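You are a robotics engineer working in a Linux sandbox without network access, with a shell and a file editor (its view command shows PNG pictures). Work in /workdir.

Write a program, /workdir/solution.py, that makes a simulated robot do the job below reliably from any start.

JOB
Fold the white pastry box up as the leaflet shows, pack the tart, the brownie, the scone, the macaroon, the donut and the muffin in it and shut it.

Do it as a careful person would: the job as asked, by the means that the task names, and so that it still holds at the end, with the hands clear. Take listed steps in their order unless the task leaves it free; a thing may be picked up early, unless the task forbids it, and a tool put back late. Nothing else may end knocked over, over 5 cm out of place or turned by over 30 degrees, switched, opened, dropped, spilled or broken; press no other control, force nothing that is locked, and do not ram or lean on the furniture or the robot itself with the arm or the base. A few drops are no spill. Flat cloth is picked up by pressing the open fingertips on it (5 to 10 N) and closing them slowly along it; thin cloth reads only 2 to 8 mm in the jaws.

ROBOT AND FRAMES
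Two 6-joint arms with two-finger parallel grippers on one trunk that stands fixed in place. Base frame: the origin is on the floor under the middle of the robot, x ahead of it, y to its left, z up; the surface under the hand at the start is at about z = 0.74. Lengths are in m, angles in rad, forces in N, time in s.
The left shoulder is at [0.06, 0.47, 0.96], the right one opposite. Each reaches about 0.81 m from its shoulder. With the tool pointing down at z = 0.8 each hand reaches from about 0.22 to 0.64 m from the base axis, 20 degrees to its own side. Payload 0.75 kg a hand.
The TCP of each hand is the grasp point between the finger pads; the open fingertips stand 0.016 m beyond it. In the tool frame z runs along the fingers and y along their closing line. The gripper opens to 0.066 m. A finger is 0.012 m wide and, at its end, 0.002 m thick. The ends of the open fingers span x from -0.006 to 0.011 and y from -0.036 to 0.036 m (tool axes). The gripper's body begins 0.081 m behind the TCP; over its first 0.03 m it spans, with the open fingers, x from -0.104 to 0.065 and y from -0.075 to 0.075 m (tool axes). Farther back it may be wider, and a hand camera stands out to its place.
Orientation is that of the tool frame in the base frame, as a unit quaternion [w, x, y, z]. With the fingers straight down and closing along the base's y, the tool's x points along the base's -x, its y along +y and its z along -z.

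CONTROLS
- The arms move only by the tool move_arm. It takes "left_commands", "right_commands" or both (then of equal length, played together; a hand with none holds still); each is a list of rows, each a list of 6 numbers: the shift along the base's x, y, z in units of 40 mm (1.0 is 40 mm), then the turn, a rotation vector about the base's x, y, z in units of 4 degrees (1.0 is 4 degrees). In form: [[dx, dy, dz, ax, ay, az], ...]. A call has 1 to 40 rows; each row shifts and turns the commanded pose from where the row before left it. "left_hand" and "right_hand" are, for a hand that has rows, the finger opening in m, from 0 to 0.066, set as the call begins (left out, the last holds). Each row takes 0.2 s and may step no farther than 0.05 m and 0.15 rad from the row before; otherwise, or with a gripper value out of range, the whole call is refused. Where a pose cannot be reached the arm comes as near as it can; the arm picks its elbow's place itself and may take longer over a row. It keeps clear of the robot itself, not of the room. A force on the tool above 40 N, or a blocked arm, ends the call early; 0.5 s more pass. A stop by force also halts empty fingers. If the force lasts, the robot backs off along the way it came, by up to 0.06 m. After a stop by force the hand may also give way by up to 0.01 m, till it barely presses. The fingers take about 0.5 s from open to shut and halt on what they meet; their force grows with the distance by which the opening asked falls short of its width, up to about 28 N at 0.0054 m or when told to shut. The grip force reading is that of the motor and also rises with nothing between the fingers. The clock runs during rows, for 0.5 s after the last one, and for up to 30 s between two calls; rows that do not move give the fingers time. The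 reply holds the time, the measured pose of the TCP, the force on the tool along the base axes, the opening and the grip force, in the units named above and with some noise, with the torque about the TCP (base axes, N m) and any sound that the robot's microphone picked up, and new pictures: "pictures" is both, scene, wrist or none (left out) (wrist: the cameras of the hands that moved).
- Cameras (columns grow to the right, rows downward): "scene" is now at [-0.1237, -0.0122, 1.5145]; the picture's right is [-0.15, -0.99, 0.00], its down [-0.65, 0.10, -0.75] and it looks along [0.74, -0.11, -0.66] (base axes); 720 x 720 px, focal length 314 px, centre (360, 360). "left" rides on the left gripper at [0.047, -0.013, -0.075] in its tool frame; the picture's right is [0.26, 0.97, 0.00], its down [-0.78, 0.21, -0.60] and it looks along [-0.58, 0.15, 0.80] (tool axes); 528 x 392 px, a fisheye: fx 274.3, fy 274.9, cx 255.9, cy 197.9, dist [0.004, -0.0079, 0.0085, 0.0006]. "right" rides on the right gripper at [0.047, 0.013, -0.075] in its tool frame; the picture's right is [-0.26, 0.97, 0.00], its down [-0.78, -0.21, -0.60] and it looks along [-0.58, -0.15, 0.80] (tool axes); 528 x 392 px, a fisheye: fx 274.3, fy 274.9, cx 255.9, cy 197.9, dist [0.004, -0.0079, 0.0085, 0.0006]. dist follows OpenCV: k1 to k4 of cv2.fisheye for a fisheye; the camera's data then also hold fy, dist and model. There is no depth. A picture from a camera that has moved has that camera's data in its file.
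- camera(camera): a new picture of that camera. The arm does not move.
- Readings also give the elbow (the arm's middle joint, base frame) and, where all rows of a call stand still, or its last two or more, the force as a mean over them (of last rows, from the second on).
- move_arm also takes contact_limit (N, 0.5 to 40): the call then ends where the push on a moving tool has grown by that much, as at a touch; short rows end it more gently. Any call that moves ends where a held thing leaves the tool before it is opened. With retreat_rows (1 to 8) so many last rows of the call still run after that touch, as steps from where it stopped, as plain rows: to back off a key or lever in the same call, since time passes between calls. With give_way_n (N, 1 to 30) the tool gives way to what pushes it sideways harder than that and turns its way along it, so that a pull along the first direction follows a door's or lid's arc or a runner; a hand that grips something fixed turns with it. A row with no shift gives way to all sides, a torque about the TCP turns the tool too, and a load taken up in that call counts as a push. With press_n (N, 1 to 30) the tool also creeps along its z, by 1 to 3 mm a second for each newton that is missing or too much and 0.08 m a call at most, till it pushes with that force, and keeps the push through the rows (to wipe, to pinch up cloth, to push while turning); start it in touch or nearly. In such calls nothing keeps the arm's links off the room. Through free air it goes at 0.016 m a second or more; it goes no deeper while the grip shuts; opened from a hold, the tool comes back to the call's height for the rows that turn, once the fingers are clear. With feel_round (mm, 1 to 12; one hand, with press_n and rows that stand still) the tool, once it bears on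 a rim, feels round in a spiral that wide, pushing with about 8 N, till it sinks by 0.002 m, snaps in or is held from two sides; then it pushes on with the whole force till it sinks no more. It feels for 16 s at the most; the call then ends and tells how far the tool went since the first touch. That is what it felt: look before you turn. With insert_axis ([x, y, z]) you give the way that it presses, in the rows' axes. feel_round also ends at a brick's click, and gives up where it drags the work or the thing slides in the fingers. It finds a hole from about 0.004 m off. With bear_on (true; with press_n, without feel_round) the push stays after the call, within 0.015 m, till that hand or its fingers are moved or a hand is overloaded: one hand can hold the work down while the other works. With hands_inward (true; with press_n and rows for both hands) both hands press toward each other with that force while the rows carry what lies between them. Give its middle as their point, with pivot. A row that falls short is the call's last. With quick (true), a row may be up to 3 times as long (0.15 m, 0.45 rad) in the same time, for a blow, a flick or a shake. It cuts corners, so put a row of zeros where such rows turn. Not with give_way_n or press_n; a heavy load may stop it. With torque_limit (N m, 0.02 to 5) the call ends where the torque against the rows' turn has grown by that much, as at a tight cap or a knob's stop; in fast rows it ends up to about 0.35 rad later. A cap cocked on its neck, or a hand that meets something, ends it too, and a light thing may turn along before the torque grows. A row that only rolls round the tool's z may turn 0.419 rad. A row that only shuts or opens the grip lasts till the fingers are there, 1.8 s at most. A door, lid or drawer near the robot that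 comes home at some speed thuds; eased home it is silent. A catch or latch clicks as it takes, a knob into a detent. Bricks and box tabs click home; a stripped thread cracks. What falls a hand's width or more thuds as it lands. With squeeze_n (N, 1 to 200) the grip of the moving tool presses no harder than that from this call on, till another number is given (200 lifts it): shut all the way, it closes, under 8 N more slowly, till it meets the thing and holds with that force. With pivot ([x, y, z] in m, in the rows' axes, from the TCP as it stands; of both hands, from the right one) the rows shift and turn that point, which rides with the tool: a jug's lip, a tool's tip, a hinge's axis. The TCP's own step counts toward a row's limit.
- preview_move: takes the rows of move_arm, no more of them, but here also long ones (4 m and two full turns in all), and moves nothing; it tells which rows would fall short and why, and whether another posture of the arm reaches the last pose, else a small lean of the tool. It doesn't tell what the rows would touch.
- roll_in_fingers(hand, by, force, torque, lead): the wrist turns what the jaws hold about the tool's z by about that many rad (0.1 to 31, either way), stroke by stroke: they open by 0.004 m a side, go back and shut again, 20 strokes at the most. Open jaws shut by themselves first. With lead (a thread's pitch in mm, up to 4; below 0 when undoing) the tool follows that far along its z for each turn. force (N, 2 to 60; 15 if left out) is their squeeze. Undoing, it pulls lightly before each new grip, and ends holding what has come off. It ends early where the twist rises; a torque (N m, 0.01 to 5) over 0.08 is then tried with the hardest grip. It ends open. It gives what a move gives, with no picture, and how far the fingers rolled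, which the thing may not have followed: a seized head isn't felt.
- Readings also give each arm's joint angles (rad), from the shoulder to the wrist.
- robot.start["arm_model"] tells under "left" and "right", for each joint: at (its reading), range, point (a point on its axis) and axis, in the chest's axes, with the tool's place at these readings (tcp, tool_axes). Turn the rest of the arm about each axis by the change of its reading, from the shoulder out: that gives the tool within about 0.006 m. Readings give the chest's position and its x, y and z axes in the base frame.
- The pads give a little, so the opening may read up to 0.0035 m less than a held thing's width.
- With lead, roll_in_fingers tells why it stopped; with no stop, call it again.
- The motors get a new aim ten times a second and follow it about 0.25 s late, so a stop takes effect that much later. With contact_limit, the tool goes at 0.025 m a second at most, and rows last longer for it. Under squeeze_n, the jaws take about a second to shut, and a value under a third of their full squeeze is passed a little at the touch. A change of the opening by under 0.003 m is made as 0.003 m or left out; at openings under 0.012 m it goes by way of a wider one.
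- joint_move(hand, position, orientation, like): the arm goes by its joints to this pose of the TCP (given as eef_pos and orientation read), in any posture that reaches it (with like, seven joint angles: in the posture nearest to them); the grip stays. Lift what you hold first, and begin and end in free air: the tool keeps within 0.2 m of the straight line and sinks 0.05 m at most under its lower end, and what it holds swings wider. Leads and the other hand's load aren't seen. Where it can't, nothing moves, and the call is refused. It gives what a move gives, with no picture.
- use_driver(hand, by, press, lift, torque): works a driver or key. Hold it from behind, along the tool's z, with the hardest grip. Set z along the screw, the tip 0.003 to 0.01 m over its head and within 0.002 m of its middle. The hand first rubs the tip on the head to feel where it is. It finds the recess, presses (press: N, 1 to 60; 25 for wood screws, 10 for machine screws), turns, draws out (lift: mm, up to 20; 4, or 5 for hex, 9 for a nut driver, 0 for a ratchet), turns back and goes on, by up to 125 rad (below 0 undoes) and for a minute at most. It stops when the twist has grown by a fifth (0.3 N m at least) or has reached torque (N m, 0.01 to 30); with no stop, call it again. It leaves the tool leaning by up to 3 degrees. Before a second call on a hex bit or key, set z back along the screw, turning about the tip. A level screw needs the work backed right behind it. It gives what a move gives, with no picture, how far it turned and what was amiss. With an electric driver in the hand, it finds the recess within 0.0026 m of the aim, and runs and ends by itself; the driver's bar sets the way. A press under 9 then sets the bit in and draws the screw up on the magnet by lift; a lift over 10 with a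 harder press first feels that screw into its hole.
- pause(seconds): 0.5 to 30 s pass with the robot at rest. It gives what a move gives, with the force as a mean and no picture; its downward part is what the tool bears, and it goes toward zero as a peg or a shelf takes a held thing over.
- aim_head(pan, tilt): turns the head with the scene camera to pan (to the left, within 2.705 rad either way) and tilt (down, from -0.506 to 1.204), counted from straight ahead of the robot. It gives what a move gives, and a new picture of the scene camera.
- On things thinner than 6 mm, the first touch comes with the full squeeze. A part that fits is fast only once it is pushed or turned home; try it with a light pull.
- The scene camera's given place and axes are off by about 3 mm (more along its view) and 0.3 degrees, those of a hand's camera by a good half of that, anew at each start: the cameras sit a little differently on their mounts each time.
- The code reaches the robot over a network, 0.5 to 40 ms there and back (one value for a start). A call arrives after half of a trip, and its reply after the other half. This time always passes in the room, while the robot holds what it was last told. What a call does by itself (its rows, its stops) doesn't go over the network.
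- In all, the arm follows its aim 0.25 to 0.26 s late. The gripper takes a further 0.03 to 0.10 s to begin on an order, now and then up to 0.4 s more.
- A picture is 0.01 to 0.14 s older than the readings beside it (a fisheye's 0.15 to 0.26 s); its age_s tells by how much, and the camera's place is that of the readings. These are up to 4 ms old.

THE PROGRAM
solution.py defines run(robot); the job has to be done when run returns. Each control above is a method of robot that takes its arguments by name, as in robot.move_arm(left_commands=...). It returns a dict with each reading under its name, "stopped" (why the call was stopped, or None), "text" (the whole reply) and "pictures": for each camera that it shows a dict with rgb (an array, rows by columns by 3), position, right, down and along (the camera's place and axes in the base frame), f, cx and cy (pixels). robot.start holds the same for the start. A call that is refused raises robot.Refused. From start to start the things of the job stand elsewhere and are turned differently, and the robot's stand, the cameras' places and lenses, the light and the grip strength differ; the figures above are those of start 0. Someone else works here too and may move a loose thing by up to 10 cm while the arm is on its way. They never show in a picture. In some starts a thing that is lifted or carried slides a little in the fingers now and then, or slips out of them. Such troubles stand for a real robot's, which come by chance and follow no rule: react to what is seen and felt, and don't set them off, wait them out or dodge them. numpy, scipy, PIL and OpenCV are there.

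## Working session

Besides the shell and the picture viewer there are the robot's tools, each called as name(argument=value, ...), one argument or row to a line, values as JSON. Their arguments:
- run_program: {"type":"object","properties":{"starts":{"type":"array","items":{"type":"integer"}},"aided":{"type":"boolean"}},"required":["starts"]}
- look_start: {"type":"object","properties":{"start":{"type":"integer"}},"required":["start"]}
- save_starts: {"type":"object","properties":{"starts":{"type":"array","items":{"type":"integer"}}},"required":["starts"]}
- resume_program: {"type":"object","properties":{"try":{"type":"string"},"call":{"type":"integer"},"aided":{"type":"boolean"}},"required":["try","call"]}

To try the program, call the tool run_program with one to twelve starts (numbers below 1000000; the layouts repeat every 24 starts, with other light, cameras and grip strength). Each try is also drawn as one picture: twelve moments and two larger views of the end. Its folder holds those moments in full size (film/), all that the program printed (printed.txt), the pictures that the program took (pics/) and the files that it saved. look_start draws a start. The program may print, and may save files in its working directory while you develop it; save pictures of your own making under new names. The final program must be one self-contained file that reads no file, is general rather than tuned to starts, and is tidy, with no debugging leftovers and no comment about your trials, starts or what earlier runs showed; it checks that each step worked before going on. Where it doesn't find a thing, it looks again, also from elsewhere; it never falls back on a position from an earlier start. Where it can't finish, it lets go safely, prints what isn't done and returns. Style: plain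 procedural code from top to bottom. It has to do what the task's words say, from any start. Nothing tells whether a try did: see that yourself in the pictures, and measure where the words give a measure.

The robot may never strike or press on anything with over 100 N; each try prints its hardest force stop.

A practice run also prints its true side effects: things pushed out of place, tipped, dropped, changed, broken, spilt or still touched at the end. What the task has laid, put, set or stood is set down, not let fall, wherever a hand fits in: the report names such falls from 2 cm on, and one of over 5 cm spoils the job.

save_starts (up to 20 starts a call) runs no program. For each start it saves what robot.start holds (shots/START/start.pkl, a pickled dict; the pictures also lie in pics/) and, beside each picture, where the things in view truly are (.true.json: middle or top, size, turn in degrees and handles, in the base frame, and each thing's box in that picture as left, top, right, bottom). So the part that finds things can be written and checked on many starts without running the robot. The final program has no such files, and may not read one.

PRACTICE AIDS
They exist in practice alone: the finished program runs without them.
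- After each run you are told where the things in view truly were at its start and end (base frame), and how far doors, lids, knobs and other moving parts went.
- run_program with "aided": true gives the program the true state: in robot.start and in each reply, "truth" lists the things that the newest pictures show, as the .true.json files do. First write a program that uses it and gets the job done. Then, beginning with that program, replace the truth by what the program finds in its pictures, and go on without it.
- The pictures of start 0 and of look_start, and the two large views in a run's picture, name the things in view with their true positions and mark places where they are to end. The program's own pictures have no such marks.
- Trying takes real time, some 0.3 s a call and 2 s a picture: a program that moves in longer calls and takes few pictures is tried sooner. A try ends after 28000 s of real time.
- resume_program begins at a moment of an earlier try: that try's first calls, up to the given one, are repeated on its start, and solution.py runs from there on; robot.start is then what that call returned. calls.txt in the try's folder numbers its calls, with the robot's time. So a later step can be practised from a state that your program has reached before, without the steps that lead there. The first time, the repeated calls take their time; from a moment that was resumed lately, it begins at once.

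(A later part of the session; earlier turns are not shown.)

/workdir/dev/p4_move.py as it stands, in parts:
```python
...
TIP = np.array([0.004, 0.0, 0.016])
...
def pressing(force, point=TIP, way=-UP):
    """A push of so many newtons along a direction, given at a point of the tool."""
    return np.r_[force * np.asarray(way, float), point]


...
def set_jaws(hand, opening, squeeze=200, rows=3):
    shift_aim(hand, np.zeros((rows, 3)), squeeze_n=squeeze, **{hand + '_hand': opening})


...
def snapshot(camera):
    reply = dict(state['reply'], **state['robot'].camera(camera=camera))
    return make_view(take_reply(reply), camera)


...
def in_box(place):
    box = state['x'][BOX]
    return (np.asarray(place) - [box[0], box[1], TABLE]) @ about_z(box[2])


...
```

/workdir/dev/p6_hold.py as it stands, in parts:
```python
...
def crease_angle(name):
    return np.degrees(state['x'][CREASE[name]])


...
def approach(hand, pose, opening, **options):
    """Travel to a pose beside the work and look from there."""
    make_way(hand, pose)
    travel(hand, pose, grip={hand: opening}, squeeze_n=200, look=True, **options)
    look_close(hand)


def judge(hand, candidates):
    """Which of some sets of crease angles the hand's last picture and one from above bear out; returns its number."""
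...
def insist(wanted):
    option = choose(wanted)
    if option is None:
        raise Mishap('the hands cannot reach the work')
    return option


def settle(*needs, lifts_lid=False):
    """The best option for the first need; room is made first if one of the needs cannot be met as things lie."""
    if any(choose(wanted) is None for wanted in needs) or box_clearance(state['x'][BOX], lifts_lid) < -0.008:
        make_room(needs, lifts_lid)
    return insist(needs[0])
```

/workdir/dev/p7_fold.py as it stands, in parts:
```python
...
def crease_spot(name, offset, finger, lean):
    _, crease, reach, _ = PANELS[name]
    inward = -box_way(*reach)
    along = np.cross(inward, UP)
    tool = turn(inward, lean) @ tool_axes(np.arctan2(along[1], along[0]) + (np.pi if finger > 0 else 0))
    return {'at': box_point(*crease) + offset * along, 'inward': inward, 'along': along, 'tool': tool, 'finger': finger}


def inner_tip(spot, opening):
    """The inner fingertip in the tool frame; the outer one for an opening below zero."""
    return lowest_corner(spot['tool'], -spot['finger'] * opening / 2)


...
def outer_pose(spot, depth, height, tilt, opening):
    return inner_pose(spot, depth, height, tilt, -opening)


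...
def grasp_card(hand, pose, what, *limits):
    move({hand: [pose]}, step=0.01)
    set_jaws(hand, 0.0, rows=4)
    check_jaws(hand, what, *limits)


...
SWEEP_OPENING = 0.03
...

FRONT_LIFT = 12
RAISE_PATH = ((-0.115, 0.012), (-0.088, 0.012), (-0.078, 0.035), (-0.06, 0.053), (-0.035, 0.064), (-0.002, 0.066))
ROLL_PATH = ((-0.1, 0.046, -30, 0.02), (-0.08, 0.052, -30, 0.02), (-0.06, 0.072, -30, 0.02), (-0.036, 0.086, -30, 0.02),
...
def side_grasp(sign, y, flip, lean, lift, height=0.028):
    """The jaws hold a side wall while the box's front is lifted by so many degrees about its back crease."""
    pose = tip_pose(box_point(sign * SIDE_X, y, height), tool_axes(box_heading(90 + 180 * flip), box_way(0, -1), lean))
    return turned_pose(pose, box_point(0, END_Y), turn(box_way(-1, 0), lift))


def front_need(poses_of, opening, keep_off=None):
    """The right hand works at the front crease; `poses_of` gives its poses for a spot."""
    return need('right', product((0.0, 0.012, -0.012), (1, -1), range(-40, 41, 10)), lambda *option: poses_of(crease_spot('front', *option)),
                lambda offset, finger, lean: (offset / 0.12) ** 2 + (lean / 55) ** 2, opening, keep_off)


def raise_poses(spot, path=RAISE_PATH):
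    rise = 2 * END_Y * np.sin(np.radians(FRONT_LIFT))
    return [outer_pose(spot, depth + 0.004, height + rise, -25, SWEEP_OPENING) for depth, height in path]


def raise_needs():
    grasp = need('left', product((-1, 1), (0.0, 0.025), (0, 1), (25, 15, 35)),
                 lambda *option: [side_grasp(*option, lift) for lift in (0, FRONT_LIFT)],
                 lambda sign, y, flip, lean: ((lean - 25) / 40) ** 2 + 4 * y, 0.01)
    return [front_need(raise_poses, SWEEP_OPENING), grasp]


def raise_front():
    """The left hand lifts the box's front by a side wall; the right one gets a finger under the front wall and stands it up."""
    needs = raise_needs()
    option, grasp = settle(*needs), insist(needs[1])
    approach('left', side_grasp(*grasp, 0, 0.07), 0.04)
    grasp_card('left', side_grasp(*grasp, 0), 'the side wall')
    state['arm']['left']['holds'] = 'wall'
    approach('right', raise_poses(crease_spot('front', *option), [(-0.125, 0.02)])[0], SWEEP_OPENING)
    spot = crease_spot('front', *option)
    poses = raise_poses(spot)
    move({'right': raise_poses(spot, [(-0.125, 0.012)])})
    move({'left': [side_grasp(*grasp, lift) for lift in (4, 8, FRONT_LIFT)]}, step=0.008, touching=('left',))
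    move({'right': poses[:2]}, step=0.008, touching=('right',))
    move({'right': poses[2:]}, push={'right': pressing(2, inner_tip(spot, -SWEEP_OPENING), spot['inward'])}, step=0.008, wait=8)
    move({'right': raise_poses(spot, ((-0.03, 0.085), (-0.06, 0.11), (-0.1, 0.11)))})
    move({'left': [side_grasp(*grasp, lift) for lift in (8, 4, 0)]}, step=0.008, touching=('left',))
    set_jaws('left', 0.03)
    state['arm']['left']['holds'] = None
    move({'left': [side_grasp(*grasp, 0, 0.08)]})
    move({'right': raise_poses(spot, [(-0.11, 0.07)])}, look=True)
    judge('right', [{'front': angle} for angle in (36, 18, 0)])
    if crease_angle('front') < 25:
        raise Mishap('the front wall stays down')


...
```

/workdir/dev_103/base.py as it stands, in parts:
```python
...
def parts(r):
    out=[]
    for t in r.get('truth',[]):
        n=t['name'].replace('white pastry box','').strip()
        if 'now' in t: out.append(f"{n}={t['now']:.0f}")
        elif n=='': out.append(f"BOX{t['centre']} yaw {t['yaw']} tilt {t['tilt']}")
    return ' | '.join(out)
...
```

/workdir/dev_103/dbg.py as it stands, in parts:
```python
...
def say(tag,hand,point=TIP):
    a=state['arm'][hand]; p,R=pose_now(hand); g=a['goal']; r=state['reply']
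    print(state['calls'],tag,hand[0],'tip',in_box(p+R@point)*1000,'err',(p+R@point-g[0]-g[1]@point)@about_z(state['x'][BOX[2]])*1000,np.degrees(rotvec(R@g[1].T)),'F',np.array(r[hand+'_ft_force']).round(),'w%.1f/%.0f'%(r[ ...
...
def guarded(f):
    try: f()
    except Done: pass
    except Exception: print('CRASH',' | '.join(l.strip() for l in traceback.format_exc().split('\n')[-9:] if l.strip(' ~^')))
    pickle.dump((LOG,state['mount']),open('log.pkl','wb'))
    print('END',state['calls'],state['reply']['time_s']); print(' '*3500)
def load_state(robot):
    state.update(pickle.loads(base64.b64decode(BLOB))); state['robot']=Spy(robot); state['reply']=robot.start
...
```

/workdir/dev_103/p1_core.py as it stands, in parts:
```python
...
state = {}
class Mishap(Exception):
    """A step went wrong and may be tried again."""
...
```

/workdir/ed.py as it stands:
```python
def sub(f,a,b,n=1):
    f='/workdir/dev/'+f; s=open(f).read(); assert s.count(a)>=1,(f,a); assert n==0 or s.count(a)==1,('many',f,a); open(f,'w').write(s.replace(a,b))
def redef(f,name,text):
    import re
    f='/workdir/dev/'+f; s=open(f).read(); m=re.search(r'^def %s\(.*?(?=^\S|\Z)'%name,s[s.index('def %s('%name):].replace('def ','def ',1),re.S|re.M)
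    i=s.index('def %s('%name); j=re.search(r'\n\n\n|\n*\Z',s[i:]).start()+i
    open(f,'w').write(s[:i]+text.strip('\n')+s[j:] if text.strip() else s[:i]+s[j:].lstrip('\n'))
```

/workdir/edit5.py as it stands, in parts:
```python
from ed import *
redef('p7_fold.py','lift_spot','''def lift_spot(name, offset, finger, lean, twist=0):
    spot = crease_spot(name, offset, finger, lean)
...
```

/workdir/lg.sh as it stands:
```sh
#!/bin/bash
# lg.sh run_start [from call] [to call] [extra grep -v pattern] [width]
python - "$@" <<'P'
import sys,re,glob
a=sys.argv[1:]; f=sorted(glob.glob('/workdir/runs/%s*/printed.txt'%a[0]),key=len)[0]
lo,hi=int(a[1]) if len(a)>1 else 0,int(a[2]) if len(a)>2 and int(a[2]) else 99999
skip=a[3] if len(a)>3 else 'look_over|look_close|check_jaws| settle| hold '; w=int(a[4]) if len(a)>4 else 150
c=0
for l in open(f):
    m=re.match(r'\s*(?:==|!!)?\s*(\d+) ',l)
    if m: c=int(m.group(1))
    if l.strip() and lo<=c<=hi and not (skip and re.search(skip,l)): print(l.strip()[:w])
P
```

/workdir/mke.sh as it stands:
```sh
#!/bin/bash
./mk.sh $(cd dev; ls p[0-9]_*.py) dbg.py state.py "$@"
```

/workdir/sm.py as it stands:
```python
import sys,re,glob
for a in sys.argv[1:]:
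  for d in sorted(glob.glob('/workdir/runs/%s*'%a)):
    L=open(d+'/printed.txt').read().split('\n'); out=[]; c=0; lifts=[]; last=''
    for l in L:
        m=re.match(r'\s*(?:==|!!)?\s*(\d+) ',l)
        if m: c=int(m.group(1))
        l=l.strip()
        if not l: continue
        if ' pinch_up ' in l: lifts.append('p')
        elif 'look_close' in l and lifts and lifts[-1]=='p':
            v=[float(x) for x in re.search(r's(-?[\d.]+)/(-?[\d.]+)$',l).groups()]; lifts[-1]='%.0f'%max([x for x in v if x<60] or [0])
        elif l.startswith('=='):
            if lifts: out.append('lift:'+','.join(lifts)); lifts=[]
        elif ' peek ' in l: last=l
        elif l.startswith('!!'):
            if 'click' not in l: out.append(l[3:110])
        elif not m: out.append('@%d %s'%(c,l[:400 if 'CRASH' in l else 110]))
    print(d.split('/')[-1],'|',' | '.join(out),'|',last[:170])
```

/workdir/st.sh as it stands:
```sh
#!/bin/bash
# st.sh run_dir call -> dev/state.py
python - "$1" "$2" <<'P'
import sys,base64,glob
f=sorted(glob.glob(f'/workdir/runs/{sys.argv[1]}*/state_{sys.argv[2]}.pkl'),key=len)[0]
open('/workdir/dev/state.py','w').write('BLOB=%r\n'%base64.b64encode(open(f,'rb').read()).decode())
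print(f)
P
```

run_program(
  starts=[28,30,33,34],
  aided=true,
)

```text
start 28: the program ran to its end; ended at 1064 s after 540 calls; force stops 0; side effects: none; picture: runs/104_start28/film.png
truly, at the start (base frame, m): white pastry box middle [0.429, 0.092, 0.741], turned 12.0 degrees; tart middle [0.271, -0.248, 0.751], turned -119.0 degrees; white pastry box inside top [0.428, 0.093, 0.742], turned 12.0 degrees; brownie middle [0.589, -0.189, 0.751], turned 77.0 degrees; scone middle [0.312, -0.168, 0.753], turned -68.0 degrees; macaroon middle [0.545, -0.302, 0.754], turned 117.0 degrees; donut middle [0.438, -0.232, 0.75], turned -126.0 degrees; muffin middle [0.416, -0.403, 0.755], turned 168.0 degrees; white pastry box left side middle [0.304, 0.066, 0.741], turned to 0.0 degrees (shut 90.0, open 0.0); white pastry box left front ear middle [0.331, -0.062, 0.741], turned to -0.0 degrees (shut 90.0, open 0.0); white pastry box inner wall middle [0.467, -0.091, 0.741], turned to -0.0 degrees (shut 90.0, open 0.0); white pastry box left back ear middle [0.278, 0.194, 0.741], turned to 0.0 degrees (shut 90.0, open 0.0); white pastry box wall top middle [0.461, -0.064, 0.741], turned to -0.0 degrees (shut 90.0, open 0.0); white pastry box front wall middle [0.455, -0.036, 0.741], turned to -0.0 degrees (shut 90.0, open 0.0); white pastry box back wall middle [0.402, 0.22, 0.741], turned to -0.0 degrees (shut 90.0, open 0.0); white pastry box right side middle [0.553, 0.118, 0.741], turned to 0.0 degrees (shut 90.0, open 0.0)
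truly, at the end (base frame, m): white pastry box middle [0.408, 0.0, 0.741], turned -7.0 degrees; white pastry box inside top [0.408, 0.001, 0.742], turned -7.0 degrees; brownie middle [0.366, 0.011, 0.753], turned -163.0 degrees; white pastry box left back ear middle [0.347, 0.107, 0.767], turned to 95.3 degrees (shut 90.0, open 0.0); white pastry box wall top middle [0.396, -0.102, 0.793], turned to 87.1 degrees (shut 90.0, open 0.0); white pastry box front wall middle [0.396, -0.104, 0.767], turned to 89.5 degrees (shut 90.0, open 0.0); white pastry box inner wall middle [0.396, -0.099, 0.768], turned to 92.1 degrees (shut 90.0, open 0.0); white pastry box back wall middle [0.42, 0.104, 0.767], turned to 88.8 degrees (shut 90.0, open 0.0); white pastry box lid flap middle [0.397, -0.096, 0.765], turned to 87.2 degrees (shut 90.0, open 0.0)
truly, parts that move: white pastry box left side turns from 90 (shut) to 0 (open) degrees: 0 at the start, 0 to 167.6 on the way, 90.1 at the end; white pastry box left front ear turns from 90 (shut) to 0 (open) degrees: -0 at the start, -81.7 to 152.5 on the way, 89.6 at the end; white pastry box inner wall turns from 90 (shut) to 0 (open) degrees: -0 at the start, -0 to 107.4 on the way, 92.1 at the end; white pastry box left back ear turns from 90 (shut) to 0 (open) degrees: 0 at the start, -81.9 to 172 on the way, 95.3 at the end; white pastry box wall top turns from 90 (shut) to 0 (open) degrees: -0 at the start, -0.4 to 99.7 on the way, 87.1 at the end; white pastry box front wall turns from 90 (shut) to 0 (open) degrees: -0 at the start, -3.4 to 90.6 on the way, 89.5 at the end; white pastry box back wall turns from 90 (shut) to 0 (open) degrees: -0 at the start, -1.6 to 90.5 on the way, 88.8 at the end; white pastry box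 right side turns from 90 (shut) to 0 (open) degrees: 0 at the start, 0 to 165.5 on the way, 90 at the end

start 30: the program ran to its end; ended at 1525 s after 859 calls; force stops 0; side effects: none; picture: runs/104_start30/film.png
truly, at the start (base frame, m): white pastry box middle [0.446, 0.142, 0.741], turned 20.0 degrees; tart middle [0.335, -0.115, 0.751], turned -12.0 degrees; white pastry box inside top [0.445, 0.143, 0.742], turned 20.0 degrees; brownie middle [0.39, -0.241, 0.751], turned 140.0 degrees; scone middle [0.474, -0.177, 0.753], turned 116.0 degrees; macaroon middle [0.359, -0.37, 0.754], turned -99.0 degrees; donut middle [0.586, -0.162, 0.75], turned 130.0 degrees; muffin middle [0.57, -0.259, 0.755], turned -85.0 degrees; white pastry box left front ear middle [0.373, -0.025, 0.741], turned to -0.0 degrees (shut 90.0, open 0.0); white pastry box left side middle [0.327, 0.098, 0.741], turned to 0.0 degrees (shut 90.0, open 0.0); white pastry box front wall middle [0.491, 0.02, 0.741], turned to -0.0 degrees (shut 90.0, open 0.0); white pastry box wall top middle [0.501, -0.007, 0.741], turned to -0.0 degrees (shut 90.0, open 0.0); white pastry box inner wall middle [0.511, -0.033, 0.741], turned to -0.0 degrees (shut 90.0, open 0.0); white pastry box left back ear middle [0.282, 0.22, 0.741], turned to 0.0 degrees (shut 90.0, open 0.0); white pastry box back wall middle [0.4, 0.265, 0.741], turned to -0.0 degrees (shut 90.0, open 0.0); white pastry box right front ear middle [0.61, 0.063, 0.741], turned to -0.0 degrees (shut 90.0, open 0.0)
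truly, at the end (base frame, m): white pastry box inside top [0.365, 0.049, 0.742], turned -12.0 degrees; white pastry box back wall middle [0.388, 0.15, 0.767], turned to 88.8 degrees (shut 90.0, open 0.0); white pastry box left lid wing middle [0.273, 0.069, 0.769], turned to 98.1 degrees (shut 90.0, open 0.0); white pastry box left side middle [0.266, 0.069, 0.767], turned to 89.7 degrees (shut 90.0, open 0.0); white pastry box wall top middle [0.343, -0.053, 0.793], turned to 86.7 degrees (shut 90.0, open 0.0)
truly, parts that move: white pastry box left front ear turns from 90 (shut) to 0 (open) degrees: -0 at the start, -77.9 to 150.5 on the way, 89.6 at the end; white pastry box left side turns from 90 (shut) to 0 (open) degrees: 0 at the start, 0 to 166.3 on the way, 89.7 at the end; white pastry box front wall turns from 90 (shut) to 0 (open) degrees: -0 at the start, -5.3 to 90.6 on the way, 89.5 at the end; white pastry box wall top turns from 90 (shut) to 0 (open) degrees: -0 at the start, -0.4 to 99.5 on the way, 86.7 at the end; white pastry box inner wall turns from 90 (shut) to 0 (open) degrees: -0 at the start, -0.1 to 105.2 on the way, 92.5 at the end; white pastry box left back ear turns from 90 (shut) to 0 (open) degrees: 0 at the start, -79.6 to 172 on the way, 97.4 at the end; white pastry box back wall turns from 90 (shut) to 0 (open) degrees: -0 at the start, -1.4 to 90.6 on the way, 88.8 at the end; white pastry box right front ear turns from 90 (shut) to 0 (open) degrees: -0 at the start, -75.3 to 151.3 on the way, 89.6 at the end

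start 33: the program ran to its end; ended at 855 s after 485 calls; force stops 0; side effects: none; picture: runs/104_start33/film.png
truly, at the start (base frame, m): white pastry box middle [0.385, 0.083, 0.741], turned -27.0 degrees; tart middle [0.336, -0.369, 0.751], turned -56.0 degrees; white pastry box inside top [0.385, 0.084, 0.742], turned -27.0 degrees; brownie middle [0.33, -0.232, 0.751], turned -5.0 degrees; scone middle [0.515, -0.143, 0.753], turned 100.0 degrees; macaroon middle [0.526, -0.283, 0.754], turned 84.0 degrees; donut middle [0.253, -0.143, 0.75], turned 46.0 degrees; muffin middle [0.406, -0.201, 0.755], turned -48.0 degrees; white pastry box left front ear middle [0.213, 0.022, 0.741], turned to -0.0 degrees (shut 90.0, open 0.0); white pastry box left side middle [0.271, 0.139, 0.741], turned to 0.0 degrees (shut 90.0, open 0.0); white pastry box front wall middle [0.326, -0.034, 0.741], turned to -0.0 degrees (shut 90.0, open 0.0); white pastry box wall top middle [0.314, -0.06, 0.741], turned to -0.0 degrees (shut 90.0, open 0.0); white pastry box inner wall middle [0.301, -0.085, 0.741], turned to -0.0 degrees (shut 90.0, open 0.0); white pastry box right front ear middle [0.439, -0.092, 0.741], turned to -0.0 degrees (shut 90.0, open 0.0); white pastry box left back ear middle [0.329, 0.256, 0.741], turned to 0.0 degrees (shut 90.0, open 0.0); white pastry box right side middle [0.498, 0.026, 0.741], turned to 0.0 degrees (shut 90.0, open 0.0)
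truly, at the end (base frame, m): white pastry box middle [0.293, 0.124, 0.741], turned -9.0 degrees; tart middle [0.336, -0.369, 0.751], turned -56.0 degrees; white pastry box inside top [0.293, 0.126, 0.742], turned -9.0 degrees; brownie middle [0.33, -0.232, 0.751], turned -5.0 degrees; scone middle [0.515, -0.143, 0.753], turned 100.0 degrees; macaroon middle [0.526, -0.283, 0.754], turned 84.0 degrees; donut middle [0.253, -0.143, 0.75], turned 46.0 degrees; muffin middle [0.406, -0.201, 0.755], turned -48.0 degrees; white pastry box left lid wing middle [0.216, 0.401, 0.742], turned to 1.4 degrees (shut 90.0, open 0.0); white pastry box lid middle [0.333, 0.379, 0.741], turned to 0.1 degrees (shut 90.0, open 0.0); white pastry box lid flap middle [0.352, 0.5, 0.741], turned to 0.2 degrees (shut 90.0, open 0.0); white pastry box left back ear middle [0.236, 0.233, 0.766], turned to 97.5 degrees (shut 90.0, open 0.0); white pastry box back wall middle [0.313, 0.253, 0.741], turned to -0.1 degrees (shut 90.0, open 0.0); white pastry box right lid wing middle [0.451, 0.364, 0.741], turned to 0.4 degrees (shut 90.0, open 0.0); white pastry box right back ear middle [0.381, 0.21, 0.767], turned to 98.0 degrees (shut 90.0, open 0.0); white pastry box left side middle [0.194, 0.14, 0.767], turned to 91.0 degrees (shut 90.0, open 0.0)
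truly, parts that move: white pastry box left front ear turns from 90 (shut) to 0 (open) degrees: -0 at the start, -78.6 to 151.8 on the way, 78.1 at the end; white pastry box left side turns from 90 (shut) to 0 (open) degrees: 0 at the start, 0 to 166.7 on the way, 91 at the end; white pastry box front wall turns from 90 (shut) to 0 (open) degrees: -0 at the start, -7.4 to 2.5 on the way, 0.7 at the end; white pastry box wall top turns from 90 (shut) to 0 (open) degrees: -0 at the start, -1.6 to 3.4 on the way, 0.1 at the end; white pastry box inner wall turns from 90 (shut) to 0 (open) degrees: -0 at the start, -1.3 to 1.3 on the way, -0 at the end; white pastry box right front ear turns from 90 (shut) to 0 (open) degrees: -0 at the start, -76.8 to 151.6 on the way, 77.9 at the end; white pastry box left back ear turns from 90 (shut) to 0 (open) degrees: 0 at the start, -80.4 to 172 on the way, 97.5 at the end; white pastry box right side turns from 90 (shut) to 0 (open) degrees: 0 at the start, 0 to 166.5 on the way, 90.4 at the end

start 34: the program ran to its end; ended at 1124 s after 571 calls; force stops 0; side effects: none; picture: runs/104_start34/film.png
truly, at the start (base frame, m): white pastry box middle [0.393, 0.232, 0.741], turned 11.0 degrees; tart middle [0.338, -0.126, 0.751], turned -38.0 degrees; white pastry box inside top [0.393, 0.233, 0.742], turned 11.0 degrees; brownie middle [0.611, -0.121, 0.751], turned -85.0 degrees; scone middle [0.419, -0.11, 0.753], turned 83.0 degrees; macaroon middle [0.42, -0.256, 0.754], turned -58.0 degrees; donut middle [0.581, -0.038, 0.75], turned 110.0 degrees; muffin middle [0.562, -0.25, 0.755], turned 168.0 degrees; white pastry box left front ear middle [0.295, 0.079, 0.741], turned to -0.0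 degrees (shut 90.0, open 0.0); white pastry box left side middle [0.269, 0.207, 0.741], turned to 0.0 degrees (shut 90.0, open 0.0); white pastry box front wall middle [0.419, 0.104, 0.741], turned to -0.0 degrees (shut 90.0, open 0.0); white pastry box inner wall middle [0.43, 0.049, 0.741], turned to -0.0 degrees (shut 90.0, open 0.0); white pastry box wall top middle [0.424, 0.076, 0.741], turned to -0.0 degrees (shut 90.0, open 0.0); white pastry box left back ear middle [0.244, 0.335, 0.741], turned to 0.0 degrees (shut 90.0, open 0.0); white pastry box right front ear middle [0.543, 0.128, 0.741], turned to -0.0 degrees (shut 90.0, open 0.0); white pastry box back wall middle [0.368, 0.36, 0.741], turned to -0.0 degrees (shut 90.0, open 0.0)
truly, at the end (base frame, m): white pastry box middle [0.35, 0.037, 0.741], turned -3.0 degrees; white pastry box inside top [0.35, 0.039, 0.742], turned -3.0 degrees; brownie middle [0.3, -0.011, 0.753], turned -4.0 degrees; donut middle [0.303, 0.054, 0.752], turned -179.0 degrees; white pastry box back wall middle [0.356, 0.143, 0.767], turned to 88.0 degrees (shut 90.0, open 0.0); white pastry box wall top middle [0.344, -0.065, 0.793], turned to 87.4 degrees (shut 90.0, open 0.0)
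truly, parts that move: white pastry box left front ear turns from 90 (shut) to 0 (open) degrees: -0 at the start, -81.9 to 153.2 on the way, 89.6 at the end; white pastry box left side turns from 90 (shut) to 0 (open) degrees: 0 at the start, 0 to 167.7 on the way, 90 at the end; white pastry box front wall turns from 90 (shut) to 0 (open) degrees: -0 at the start, -4 to 90.6 on the way, 89.5 at the end; white pastry box inner wall turns from 90 (shut) to 0 (open) degrees: -0 at the start, -0 to 107.9 on the way, 91.8 at the end; white pastry box wall top turns from 90 (shut) to 0 (open) degrees: -0 at the start, -0.4 to 99.7 on the way, 87.4 at the end; white pastry box left back ear turns from 90 (shut) to 0 (open) degrees: 0 at the start, -81.9 to 172 on the way, 91.6 at the end; white pastry box right front ear turns from 90 (shut) to 0 (open) degrees: -0 at the start, -81.6 to 151.9 on the way, 89.6 at the end; white pastry box back wall turns from 90 (shut) to 0 (open) degrees: -0 at the start, -2.2 to 90.5 on the way, 88 at the end
```

```bash
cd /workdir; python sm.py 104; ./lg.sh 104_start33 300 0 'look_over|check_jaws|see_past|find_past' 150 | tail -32
```

```text
104_start28 | lift:2,12 | lift:-1,2,11 | 311 ['stopped in row 2 (right hand): the held thing left the tool; the commanded pose is now the measured o | 316 ['stopped in row 4 (right hand): the held thing left the tool; the commanded pose is now the measured o | 320 ['stopped in row 3 (right hand): the held thing left the tool; the commanded pose is now the measured o | @538 The box is folded, packed and shut. | @538 END 540 1064.3 | 538 peek cpu 3 B=89 T=87 F=90 I=92 fl=87 L=93 w-=98 s+=90 s-=90 box(407,1,-6.8)
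104_start30 | lift:3,14 | @163 folding up the other side wall: the box has been moved | @324 folding up the other side wall: the side wall stays on the table | lift:-0,-0,-1,-0,-1,-1,-1,-0,-1,-1,-0,-1,1,9,15 | 633 ['stopped in row 4 (right hand): the held thing left the tool; the commanded pose is now the measured o | @857 The box is folded, packed and shut. | @857 END 859 1524.6 | 857 peek cpu 3 B=89 T=87 F=90 I=92 fl=87 L=93 w-=98 s-=90 s+=90 box(356,48,-12.8)
104_start33 | lift:1,12 | @173 folding up the other side wall: the box has been moved | lift:-3,-0,-0,-0,-0,3,12 | @426 raising the front wall: the front wall stays down | @446 raising the front wall: the front wall stays down | @466 raising the front wall: the front wall stays down | @483 raising the front wall: the front wall stays down | @483 Not done: raising the front wall, and all that follows it. | @483 END 485 854.9 | 410 peek cpu 7 s+=90 fe+=78 be+=98 fe-=78 s-=88 box(291,101,-7.9) err(-7.4,-0.3,-0.5)
104_start34 | lift:0,5,12 | lift:10 | @298 raising the front wall: the front wall stays down | 343 ['stopped in row 5 (right hand): the held thing left the tool; the commanded pose is now the measured o | @569 The box is folded, packed and shut. | @569 END 571 1124.1 | 569 peek cpu 3 B=88 T=87 F=90 I=92 fl=86 L=94 w-=99 s+=90 s-=90 box(341,44,-3.3)
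383 look_close left box(382,283,-13.2) err(-7.0,2.2,-0.2) s90.7/91.4
395 peek cpu 0 be-=98 fe-=78 fe+=78 s-=88 be+=98 box(382,283,-13.2) err(-5.6,2.1,-0.6)
== 395 t=676 making room for the front wall ()
403 look_close left box(382,280,-12.8) err(-5.5,-1.7,-0.2) s88.6/91.4
409 carry_box left ('side+', 0.0, 1, 0) [ -89.  -179.3    5.7] box(291,101,-7.9) err(-7.4,-0.3,-0.5)
409 move_box [292.5 100.   -7. ]
410 peek cpu 7 s+=90 fe+=78 be+=98 fe-=78 s-=88 box(291,101,-7.9) err(-7.4,-0.3,-0.5)
== 410 t=711 raising the front wall ()
410 settle [ 0. -1. 10.]
412 look_close left box(286,102,-9.2) err(-11.8,-0.1,-1.8) s92.8/91.4
416 look_close right box(281,105,-8.7) err(-10.8,1.1,-0.3) s93.1/91.4
426 judge 2 [159, 323, 414] box(283,108,-8.4) err(-8.5,-0.0,-0.1) s+=90 be+=98 fe+=78 fe-=78 be-=98
raising the front wall: the front wall stays down
430 move_box [292.5 100.   -7. ]
430 settle [ 0. -1. 10.]
432 look_close left box(279,107,-10.2) err(-12.5,-0.5,-1.9) s93.9/91.4
436 look_close right box(280,111,-8.3) err(-8.2,1.5,-0.3) s94.7/91.5
446 judge 2 [152, 327, 420] box(282,116,-8.2) err(-8.1,-0.3,-0.1) s+=91 be+=98 fe+=78 fe-=78 be-=98 s-=91
raising the front wall: the front wall stays down
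450 move_box [292.5 120.   -7. ]
450 settle [ 0. -1. 10.]
452 look_close left box(283,113,-8.6) err(-7.6,-2.8,-0.5) s93.4/91.5
456 look_close right box(285,116,-8.4) err(-7.8,0.4,-0.3) s94.1/91.5
466 judge 2 [183, 372, 432] box(288,117,-8.6) err(-7.0,-0.5,-0.2) s+=90 be+=98 fe+=78 fe-=78 be-=98 s-=91
raising the front wall: the front wall stays down
467 settle [ 0. -1. 10.]
469 look_close left box(282,118,-10.6) err(-12.5,0.7,-2.2) s94.1/91.5
473 look_close right box(283,121,-9.1) err(-6.2,0.7,-0.1) s94.7/91.5
483 judge 2 [154, 335, 410] box(286,124,-9.1) err(-6.7,-0.7,-0.1) s+=90 be+=98 fe+=78 fe-=78 be-=98 s-=91
raising the front wall: the front wall stays down
Not done: raising the front wall, and all that follows it.
END 485 854.9
```

```bash
cd /workdir; ./lg.sh 104_start30 120 430 'look_over|check_jaws|see_past|find_past| hold|move_box' 130 | grep -v "^[0-9]* settle.*xx" | head -56; ./lg.sh 104_start33 0 270 'look_over|check_jaws|see_past|find_past| hold|move_box|settle' 130 | head -40
```

```text
132 pinch_up sq7.0 touch 0.3/-1.8 felt 0 true 0.2 89.8
133 look_close left box(372,264,-7.5) err(-2.9,-2.8,-0.2) s-0.1/91.3
133 settle [-0.1  1.   0. ]
146 pinch_up sq9.0 touch 0.4/-1.7 felt 0 true 0.0 89.8
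147 look_close left box(355,269,-8.5) err(-2.6,-2.8,-0.3) s-0.7/90.7
147 settle [-0.1  1.  -6. ]
149 look_close left box(354,269,-8.4) err(-3.0,-2.6,-0.1) s-0.9/90.8
162 pinch_up sq5.0 touch 0.5/-1.4 felt 0 true 0.0 89.8
folding up the other side wall: the box has been moved
177 settle [-0.  1.  0.]
179 look_close left box(355,205,-5.4) err(-3.2,-3.1,-0.0) s-0.0/91.1
192 pinch_up sq7.0 touch 0.5/-1.5 felt 0 true 0.0 89.8
193 look_close left box(340,208,-6.0) err(-3.0,-3.3,-0.0) s-0.7/91.0
193 settle [-0.1  1.   0. ]
206 pinch_up sq7.0 touch 0.9/-1.3 felt 0 true 0.2 89.8
207 look_close left box(329,209,-6.4) err(-2.9,-3.9,-0.3) s-0.7/91.0
220 settle [-0.  1.  0.]
222 look_close left box(344,179,-5.6) err(-3.0,-3.8,0.1) s-0.7/90.4
236 pinch_up sq9.0 touch 0.8/-1.6 felt 0 true 0.0 89.8
237 look_close left box(325,183,-7.0) err(-3.1,-4.0,-0.0) s-1.2/90.0
250 settle [-0.  1.  0.]
252 look_close left box(354,179,-5.6) err(-3.1,-2.8,0.0) s-0.2/89.4
265 pinch_up sq5.0 touch 0.6/-1.4 felt 0 true 0.0 89.8
266 look_close left box(344,180,-5.8) err(-3.2,-3.7,-0.0) s-0.4/89.1
266 settle [-0.  1.  0.]
279 pinch_up sq11.5 touch 0.7/-1.3 felt 0 true 0.0 89.8
280 look_close left box(321,183,-5.8) err(-3.1,-3.6,-0.1) s-0.7/89.1
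293 settle [-0.  1.  0.]
295 look_close left box(347,178,-4.3) err(-3.4,-1.9,-0.1) s-0.6/88.9
309 pinch_up sq7.0 touch 0.7/-1.7 felt 0 true 0.2 89.8
310 look_close left box(332,178,-4.7) err(-2.9,-4.2,-0.0) s-0.9/88.8
310 settle [-0.  1.  0.]
323 pinch_up sq13.0 touch 0.9/-1.6 felt 0 true 0.0 90.0
324 look_close left box(313,180,-6.1) err(-3.4,-4.1,-0.1) s-0.5/88.8
folding up the other side wall: the side wall stays on the table
338 settle [0. 1. 0.]
340 look_close left box(345,156,-4.6) err(-3.0,-3.0,0.1) s-0.9/88.3
353 pinch_up sq7.0 touch 0.7/-1.8 felt 0 true 0.0 90.0
354 look_close left box(326,159,-5.0) err(-3.1,-2.8,0.1) s-0.8/88.3
367 settle [0. 1. 0.]
370 look_close left box(342,165,-4.3) err(-2.9,-2.6,0.0) s-0.7/88.4
384 pinch_up sq7.0 touch 0.6/-1.7 felt 0 true 3.9 90.0
385 look_close left box(330,165,-4.1) err(-2.8,-4.1,0.1) s1.0/88.0
398 settle [0. 1. 0.]
400 look_close left box(347,155,-3.4) err(-3.2,-2.4,0.0) s2.8/88.0
413 pinch_up sq9.0 touch 0.3/-1.7 felt 33 true 11.3 90.0
414 look_close left box(331,157,-3.4) err(-3.7,-3.5,0.1) s9.4/88.0
414 settle [-0.  1.  0.]
427 pinch_up sq5.0 touch 1.0/-1.4 felt 33 true 18.8 90.0
428 look_close left box(322,156,-3.1) err(-3.9,-5.5,-0.0) s15.0/88.0
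== 0 t=0 finding the box ()
20 peek cpu 4  box(378,81,-26.8) err(-6.6,-1.2,-0.1)
== 20 t=41 choosing a side wall ()
22 easier_side side-
23 peek cpu 3  box(378,81,-26.7) err(-6.5,-1.5,-0.2)
== 23 t=46 making room for a side wall ()
45 peek cpu 2  box(442,218,-23.3) err(-5.8,-2.7,-0.1)
== 45 t=80 folding up a side wall ('side-',)
47 look_close left box(441,217,-23.4) err(-6.6,-3.7,-0.3) s0.0/0.0
63 pinch_up sq7.0 touch 0.9/-0.9 felt 0 true 0.1 1.0
64 look_close left box(445,215,-22.7) err(-7.1,-4.8,-0.1) s0.0/1.1
78 pinch_up sq7.0 touch 0.8/-0.8 felt 33 true 0.1 12.2
79 look_close left box(449,213,-22.6) err(-6.6,-4.9,-0.4) s0.0/11.9
88 look_close left box(449,212,-22.6) err(-7.3,-6.6,-0.2) s0.0/13.0
97 judge 0 [328, 181, 149, 122] box(451,211,-23.2) err(-6.8,-6.2,-0.5) fe-=-38 s-=95 be-=-39
98 peek cpu 3 fe-=-38 s-=95 be-=-39 box(451,211,-23.2) err(-6.8,-6.2,-0.5)
== 98 t=169 making room for the other side wall ()
106 look_close left box(456,213,-22.5) err(-2.1,-5.1,0.1) s0.0/93.9
112 carry_box left ('side-', 0.0, 1, 0) [-58.6  45.1  15.8] box(397,258,-7.1) err(-5.5,-2.9,-0.1)
113 peek cpu 7 s-=90 be-=-39 fe-=-38 box(397,258,-7.1) err(-5.5,-2.9,-0.1)
== 113 t=202 folding up the other side wall ('side+',)
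115 look_close left box(395,263,-7.2) err(-7.1,1.6,-0.3) s0.0/93.0
128 pinch_up sq7.0 touch -0.6/-2.9 felt 0 true 0.0 -9.0
129 look_close left box(379,264,-8.2) err(-5.6,-1.3,-0.2) s-2.6/93.0
142 pinch_up sq7.0 touch -0.3/-2.7 felt 0 true 0.0 89.9
143 look_close left box(362,269,-9.6) err(-5.8,-1.5,-0.5) s-0.2/93.4
145 look_close left box(361,269,-9.4) err(-6.5,-1.1,-0.3) s-0.4/93.9
158 pinch_up sq9.0 touch -0.2/-2.2 felt 0 true 0.1 -9.0
159 look_close left box(344,275,-11.1) err(-5.8,-2.0,-0.5) s-0.4/93.9
172 pinch_up sq5.0 touch -0.2/-1.9 felt 0 true 0.0 -9.0
folding up the other side wall: the box has been moved
189 look_close left box(353,190,-9.9) err(-8.7,-1.7,-0.2) OFF fe-:-40/-28 s-0.1/93.6
195 carry_box left ('side-', -0.03, 1, 0) [-0.2 -9.8 -3.2] box(354,181,-12.7) err(-6.2,-2.1,-0.1) OFF fe-:-40/-28
197 look_close left box(353,183,-12.9) err(-6.8,-0.2,-0.2) s-0.7/94.8
210 pinch_up sq7.0 touch 0.1/-2.1 felt 0 true 0.0 -9.0
211 look_close left box(342,185,-13.2) err(-7.1,-1.9,-0.4) s-0.2/95.0
224 pinch_up sq7.0 touch 0.5/-2.0 felt 0 true 4.6 89.9
225 look_close left box(327,189,-13.9) err(-7.1,-3.0,-0.5) s3.0/94.9
240 look_close left box(347,173,-12.2) err(-7.5,-4.4,0.1) OFF fe-:-39/-28 s4.5/95.9
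246 carry_box left ('side-', 0.0, -1, 0) [-5.   3.9 20.5] box(345,179,8.3) err(-5.3,-2.0,-0.1) OFF s-:96/90 fe-:-38/-28
```

View /workdir/runs/104_start33/film.png

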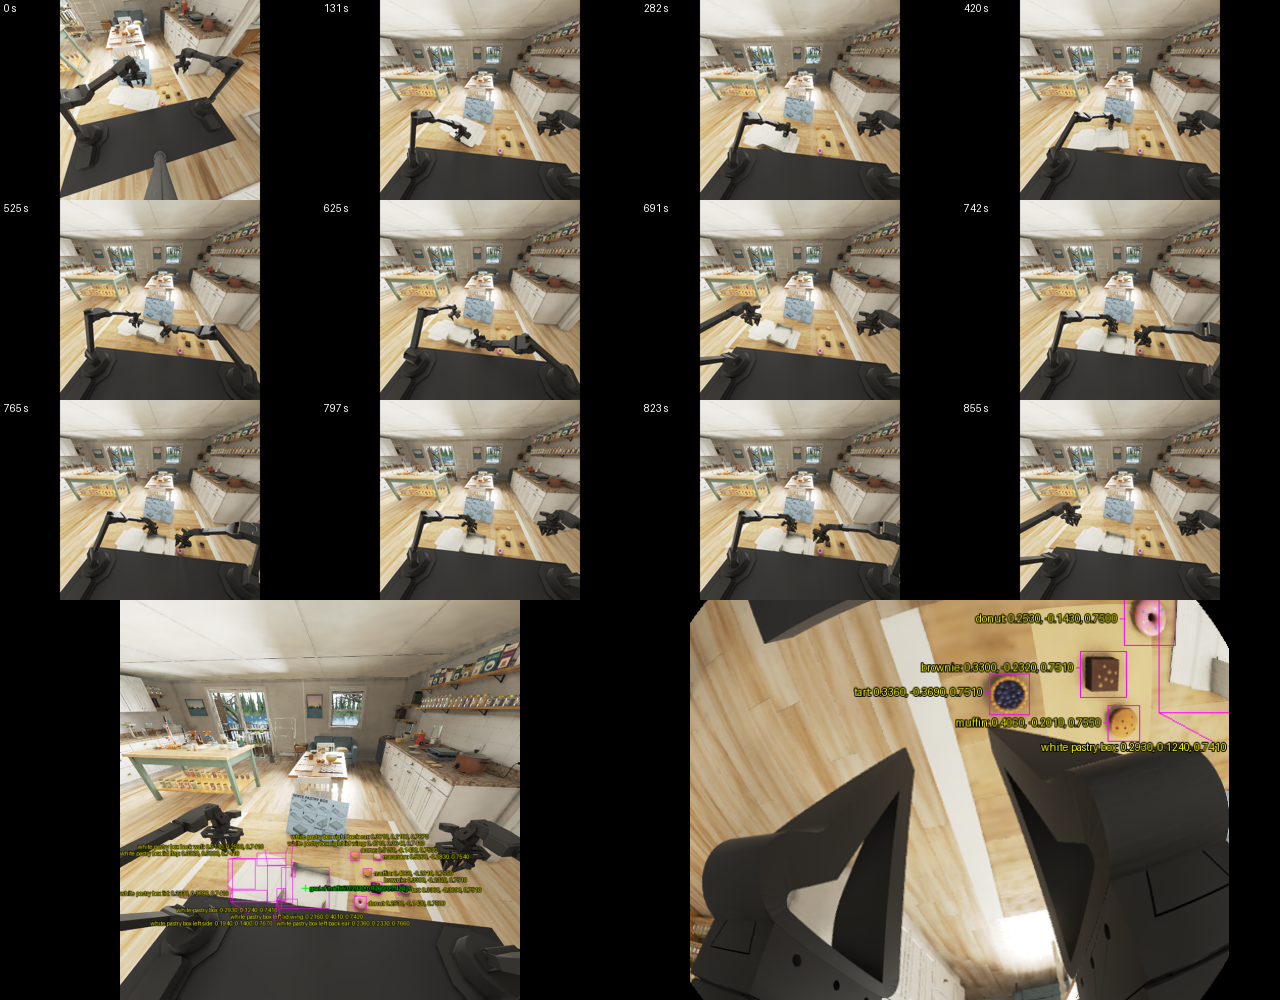

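```bash
cd /workdir; cat > dev/e40.py <<'E'

_move=move
def move(paths,*a,**k):
    _move(paths,*a,**k)
    if state['arm']['left']['holds']=='wall':
        h=list(paths)[0]; sp=state['sp']
        say('mv',h,inner_tip(sp,-SWEEP_OPENING) if h=='right' else TIP)
        snapshot('right'); T={t['name'].replace('white pastry box','').strip():t for t in state['reply']['truth']}
        print('    ',parts(state['reply']),' '.join('%s%s'%(n[:5],(in_box(T[n]['centre'])*1000).round()) for n in ('','front wall','inner wall') if n in T))
def exp(robot):
    load_state(robot); state['sp']=crease_spot('front',0,-1,10); print(insist(raise_needs()[1]))
    try: raise_front()
    except Mishap as m: print(m)
def run(robot): guarded(lambda: exp(robot))
E
./st.sh 104_start33 410; ./mke.sh e40.py
```

```text
/workdir/runs/104_start33/state_410.pkl
```

resume_program(
  try="104_start33",
  call=410,
  aided=true,
)

```text
start 33: the program ran to its end; ended at 742 s after 23 calls; force stops 0; side effects: none; picture: runs/105_start33/film.png
truly, at the start (base frame, m): white pastry box middle [0.385, 0.083, 0.741], turned -27.0 degrees; tart middle [0.336, -0.369, 0.751], turned -56.0 degrees; white pastry box inside top [0.385, 0.084, 0.742], turned -27.0 degrees; brownie middle [0.33, -0.232, 0.751], turned -5.0 degrees; scone middle [0.515, -0.143, 0.753], turned 100.0 degrees; macaroon middle [0.526, -0.283, 0.754], turned 84.0 degrees; donut middle [0.253, -0.143, 0.75], turned 46.0 degrees; muffin middle [0.406, -0.201, 0.755], turned -48.0 degrees; white pastry box left front ear middle [0.213, 0.022, 0.741], turned to -0.0 degrees (shut 90.0, open 0.0); white pastry box left side middle [0.271, 0.139, 0.741], turned to 0.0 degrees (shut 90.0, open 0.0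); white pastry box front wall middle [0.326, -0.034, 0.741], turned to -0.0 degrees (shut 90.0, open 0.0); white pastry box wall top middle [0.314, -0.06, 0.741], turned to -0.0 degrees (shut 90.0, open 0.0); white pastry box inner wall middle [0.301, -0.085, 0.741], turned to -0.0 degrees (shut 90.0, open 0.0); white pastry box right front ear middle [0.439, -0.092, 0.741], turned to -0.0 degrees (shut 90.0, open 0.0); white pastry box left back ear middle [0.329, 0.256, 0.741], turned to 0.0 degrees (shut 90.0, open 0.0); white pastry box right side middle [0.498, 0.026, 0.741], turned to 0.0 degrees (shut 90.0, open 0.0)
truly, at the end (base frame, m): white pastry box middle [0.295, 0.105, 0.741], turned -8.0 degrees; tart middle [0.336, -0.369, 0.751], turned -56.0 degrees; white pastry box inside top [0.295, 0.106, 0.742], turned -8.0 degrees; brownie middle [0.33, -0.232, 0.751], turned -5.0 degrees; scone middle [0.515, -0.143, 0.753], turned 100.0 degrees; macaroon middle [0.526, -0.283, 0.754], turned 84.0 degrees; donut middle [0.253, -0.143, 0.75], turned 46.0 degrees; white pastry box right side middle [0.395, 0.092, 0.767], turned to 90.5 degrees (shut 90.0, open 0.0); white pastry box right back ear middle [0.381, 0.193, 0.767], turned to 98.1 degrees (shut 90.0, open 0.0); white pastry box inner wall middle [0.27, -0.08, 0.742], turned to -0.0 degrees (shut 90.0, open 0.0); white pastry box right front ear middle [0.352, -0.012, 0.767], turned to 78.0 degrees (shut 90.0, open 0.0); white pastry box wall top middle [0.274, -0.053, 0.742], turned to 0.1 degrees (shut 90.0, open 0.0); white pastry box front wall middle [0.278, -0.025, 0.741], turned to 0.7 degrees (shut 90.0, open 0.0); white pastry box left front ear middle [0.208, 0.007, 0.768], turned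 to 78.1 degrees (shut 90.0, open 0.0); white pastry box back wall middle [0.312, 0.235, 0.741], turned to 0.3 degrees (shut 90.0, open 0.0); white pastry box left back ear middle [0.234, 0.213, 0.768], turned to 97.6 degrees (shut 90.0, open 0.0)
truly, parts that move: white pastry box left front ear turns from 90 (shut) to 0 (open) degrees: -0 at the start, -78.6 to 151.8 on the way, 78.1 at the end; white pastry box left side turns from 90 (shut) to 0 (open) degrees: 0 at the start, 0 to 166.7 on the way, 87.5 at the end; white pastry box front wall turns from 90 (shut) to 0 (open) degrees: -0 at the start, -7.3 to 2.1 on the way, 0.7 at the end; white pastry box wall top turns from 90 (shut) to 0 (open) degrees: -0 at the start, -1.5 to 3.4 on the way, 0.1 at the end; white pastry box inner wall turns from 90 (shut) to 0 (open) degrees: -0 at the start, -1.2 to 1.3 on the way, -0 at the end; white pastry box right front ear turns from 90 (shut) to 0 (open) degrees: -0 at the start, -76.8 to 151.6 on the way, 78 at the end; white pastry box left back ear turns from 90 (shut) to 0 (open) degrees: 0 at the start, -80.4 to 172 on the way, 97.6 at the end; white pastry box right side turns from 90 (shut) to 0 (open) degrees: 0 at the start, 0 to 166.5 on the way, 90.5 at the end
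```

```bash
cd /workdir; cut -c1-150 runs/105_start33/printed.txt | grep -v "^ *$" | head -40; ls runs/105_start33/pics | head -30
```

```text
(1, 0.0, 0, 25)
    410 settle [ 0. -1. 10.]
    412 look_over 295/304 box(291,101,-7.8) err(-6.6,-0.4,-0.4)
    412 look_close left box(291,100,-7.9) err(-7.2,-2.0,-0.5) s93.2/91.2
    414 check_jaws left 0.7/31
415 mv r tip [  -1.2 -226.3   62.2] err [-1.2 -0.8 -1.2] [-0.3  0.2  0.3] F [-0. -1.  4.] w29.9/0 s+=90 be+=98 fe+=78 fe-=78
     s+=90 be+=98 fe+=78 fe-=78 [6. 3. 1.] front[   6. -128.    1.] inner[   7. -184.    1.]
    417 look_over 281/293 box(290,102,-8.0) err(-6.6,0.0,-0.3)
    417 look_close right box(286,103,-7.9) err(-10.5,0.8,-0.3) s93.5/91.2
418 mv r tip [   0.4 -225.7   56.1] err [ 0.4 -0.2  0.6] [-0.   0.2  0.2] F [2. 2. 4.] w29.9/0 
     s+=90 be+=98 fe+=78 fe-=78 [11.  1.  1.] front[  11. -130.    1.] inner[  12. -187.    1.]
420 mv l tip [98.4  7.9 48.2] err [-2.6 -0.2 -0.9] [ 0.5  0.3 -0.4] F [ 8. -6. -5.] w0.7/31 
     s+=88 be+=98 F=-7 fe+=78 fe-=78 B=7 [ 6.  8. 20.] front[   6. -122.   35.] inner[   6. -178.   34.]
422 mv r tip [   0.2 -189.7   54.6] err [ 0.2 -1.2 -0.9] [-0.  -0.1 -0.1] F [-5. -7.  2.] w29.9/0 
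     s+=88 F=-7 be+=98 fe+=78 fe-=78 B=7 be-=98 [ 6.  8. 21.] front[   6. -122.   35.] inner[   6. -178.   35.]
424 mv r tip [   0.1 -100.5  110.5] err [0.1 2.  1.1] [ 0.7 -0.3 -0.2] F [-5. -8. -1.] w29.9/0 
     s+=88 be+=98 fe+=78 F=-7 fe-=78 B=7 s-=88 [ 6.  8. 21.] front[   5. -121.   36.] inner[   6. -178.   35.]
426 mv r tip [   0.2 -199.4  154.2] err [0.2 1.1 0.8] [0.3 0.2 0.1] F [ 6.  8. -1.] w29.9/0 
     s+=88 be+=98 fe+=78 F=-7 B=7 fe-=78 [ 6.  8. 21.] front[   5. -121.   36.] inner[   6. -178.   36.]
428 mv l tip [101.1  -0.8  29.2] err [ 0.1 -0.8  1.2] [-0.2 -0.1  0.3] F [-7.  7.  4.] w0.7/31 
     s+=90 be+=98 fe+=78 B=-3 F=2 fe-=78 [8. 4. 5.] front[   9. -128.    1.] inner[   9. -183.    1.]
    433 judge 2 [153, 330, 403] box(287,105,-7.7) err(-7.8,-0.2,-0.1) s+=90 be+=98 fe+=78 fe-=78 be-=98 s-=88
the front wall stays down
END 433 742.3
459_scene.json
459_scene.png
460_left.json
460_left.png
461_scene.json
461_scene.png
464_right.json
464_right.png
465_right.json
465_right.png
466_scene.json
466_scene.png
468_right.json
468_right.png
470_right.json
470_right.png
472_right.json
472_right.png
474_right.json
474_right.png
476_right.json
476_right.png
478_right.json
478_right.png
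481_right.json
481_right.png
482_scene.json
482_scene.png
```

```bash
cd /workdir; python - <<'P'
from ed import *
sub('p7_fold.py',"""FRONT_LIFT = 12
RAISE_PATH = ((-0.115, 0.012), (-0.088, 0.012), (-0.078, 0.035), (-0.06, 0.053), (-0.035, 0.064), (-0.002, 0.066))""","""FRONT_LIFT, RAISE_OPENING = 12, 0.045
RAISE_PATH = ((-0.121, 0.017), (-0.081, 0.017), (-0.083, 0.038), (-0.081, 0.055), (-0.073, 0.077), (-0.056, 0.096), (-0.031, 0.107),
              (0.002, 0.109))""")
redef('p7_fold.py','raise_poses','''def raise_poses(spot, path=RAISE_PATH):
    return [outer_pose(spot, depth, height, -25, RAISE_OPENING) for depth, height in path]''')
sub('p7_fold.py',"front_need(raise_poses, SWEEP_OPENING)","front_need(raise_poses, RAISE_OPENING)")
redef('p7_fold.py','raise_front','''def raise_front():
    """The left hand lifts the box's front by a side wall, till the front wall's edge comes up between the right
    hand's fingers; the outer one then carries the wall upright."""
    needs = raise_needs()
    option, grasp = settle(*needs), insist(needs[1])
    approach('left', side_grasp(*grasp, 0, 0.07), 0.04)
    grasp_card('left', side_grasp(*grasp, 0), 'the side wall')
    state['arm']['left']['holds'] = 'wall'
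    approach('right', raise_poses(crease_spot('front', *option), [(-0.121, 0.06)])[0], RAISE_OPENING)
    spot = crease_spot('front', *option)
    poses = raise_poses(spot)
    move({'right': poses[:1]}, step=0.012)
    move({'left': [side_grasp(*grasp, lift) for lift in (4, 8, FRONT_LIFT)]}, step=0.008, touching=('left',))
    move({'right': poses[1:2]}, step=0.008, touching=('right',))
    move({'right': poses[2:]}, push={'right': pressing(2, inner_tip(spot, -RAISE_OPENING), spot['inward'])}, step=0.008, wait=8)
    move({'right': raise_poses(spot, ((-0.026, 0.128), (-0.056, 0.153), (-0.105, 0.153)))})
    move({'left': [side_grasp(*grasp, lift) for lift in (8, 4, 0)]}, step=0.008, touching=('left',))
    set_jaws('left', 0.03)
    state['arm']['left']['holds'] = None
    move({'left': [side_grasp(*grasp, 0, 0.08)]})
    move({'right': raise_poses(spot, [(-0.115, 0.113)])}, look=True)
    judge('right', [{'front': angle} for angle in (36, 18, 0)])
    if crease_angle('front') < 25:
        raise Mishap('the front wall stays down')''')
P
sed -i 's/-SWEEP_OPENING/-RAISE_OPENING/' dev/e40.py; ./mke.sh e40.py; grep -n "other side wall (" runs/104_start30/printed.txt
```

```text
38:== 88 t=151 making room for the other side wall ()
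48:== 103 t=189 folding up the other side wall ('side+',)
```

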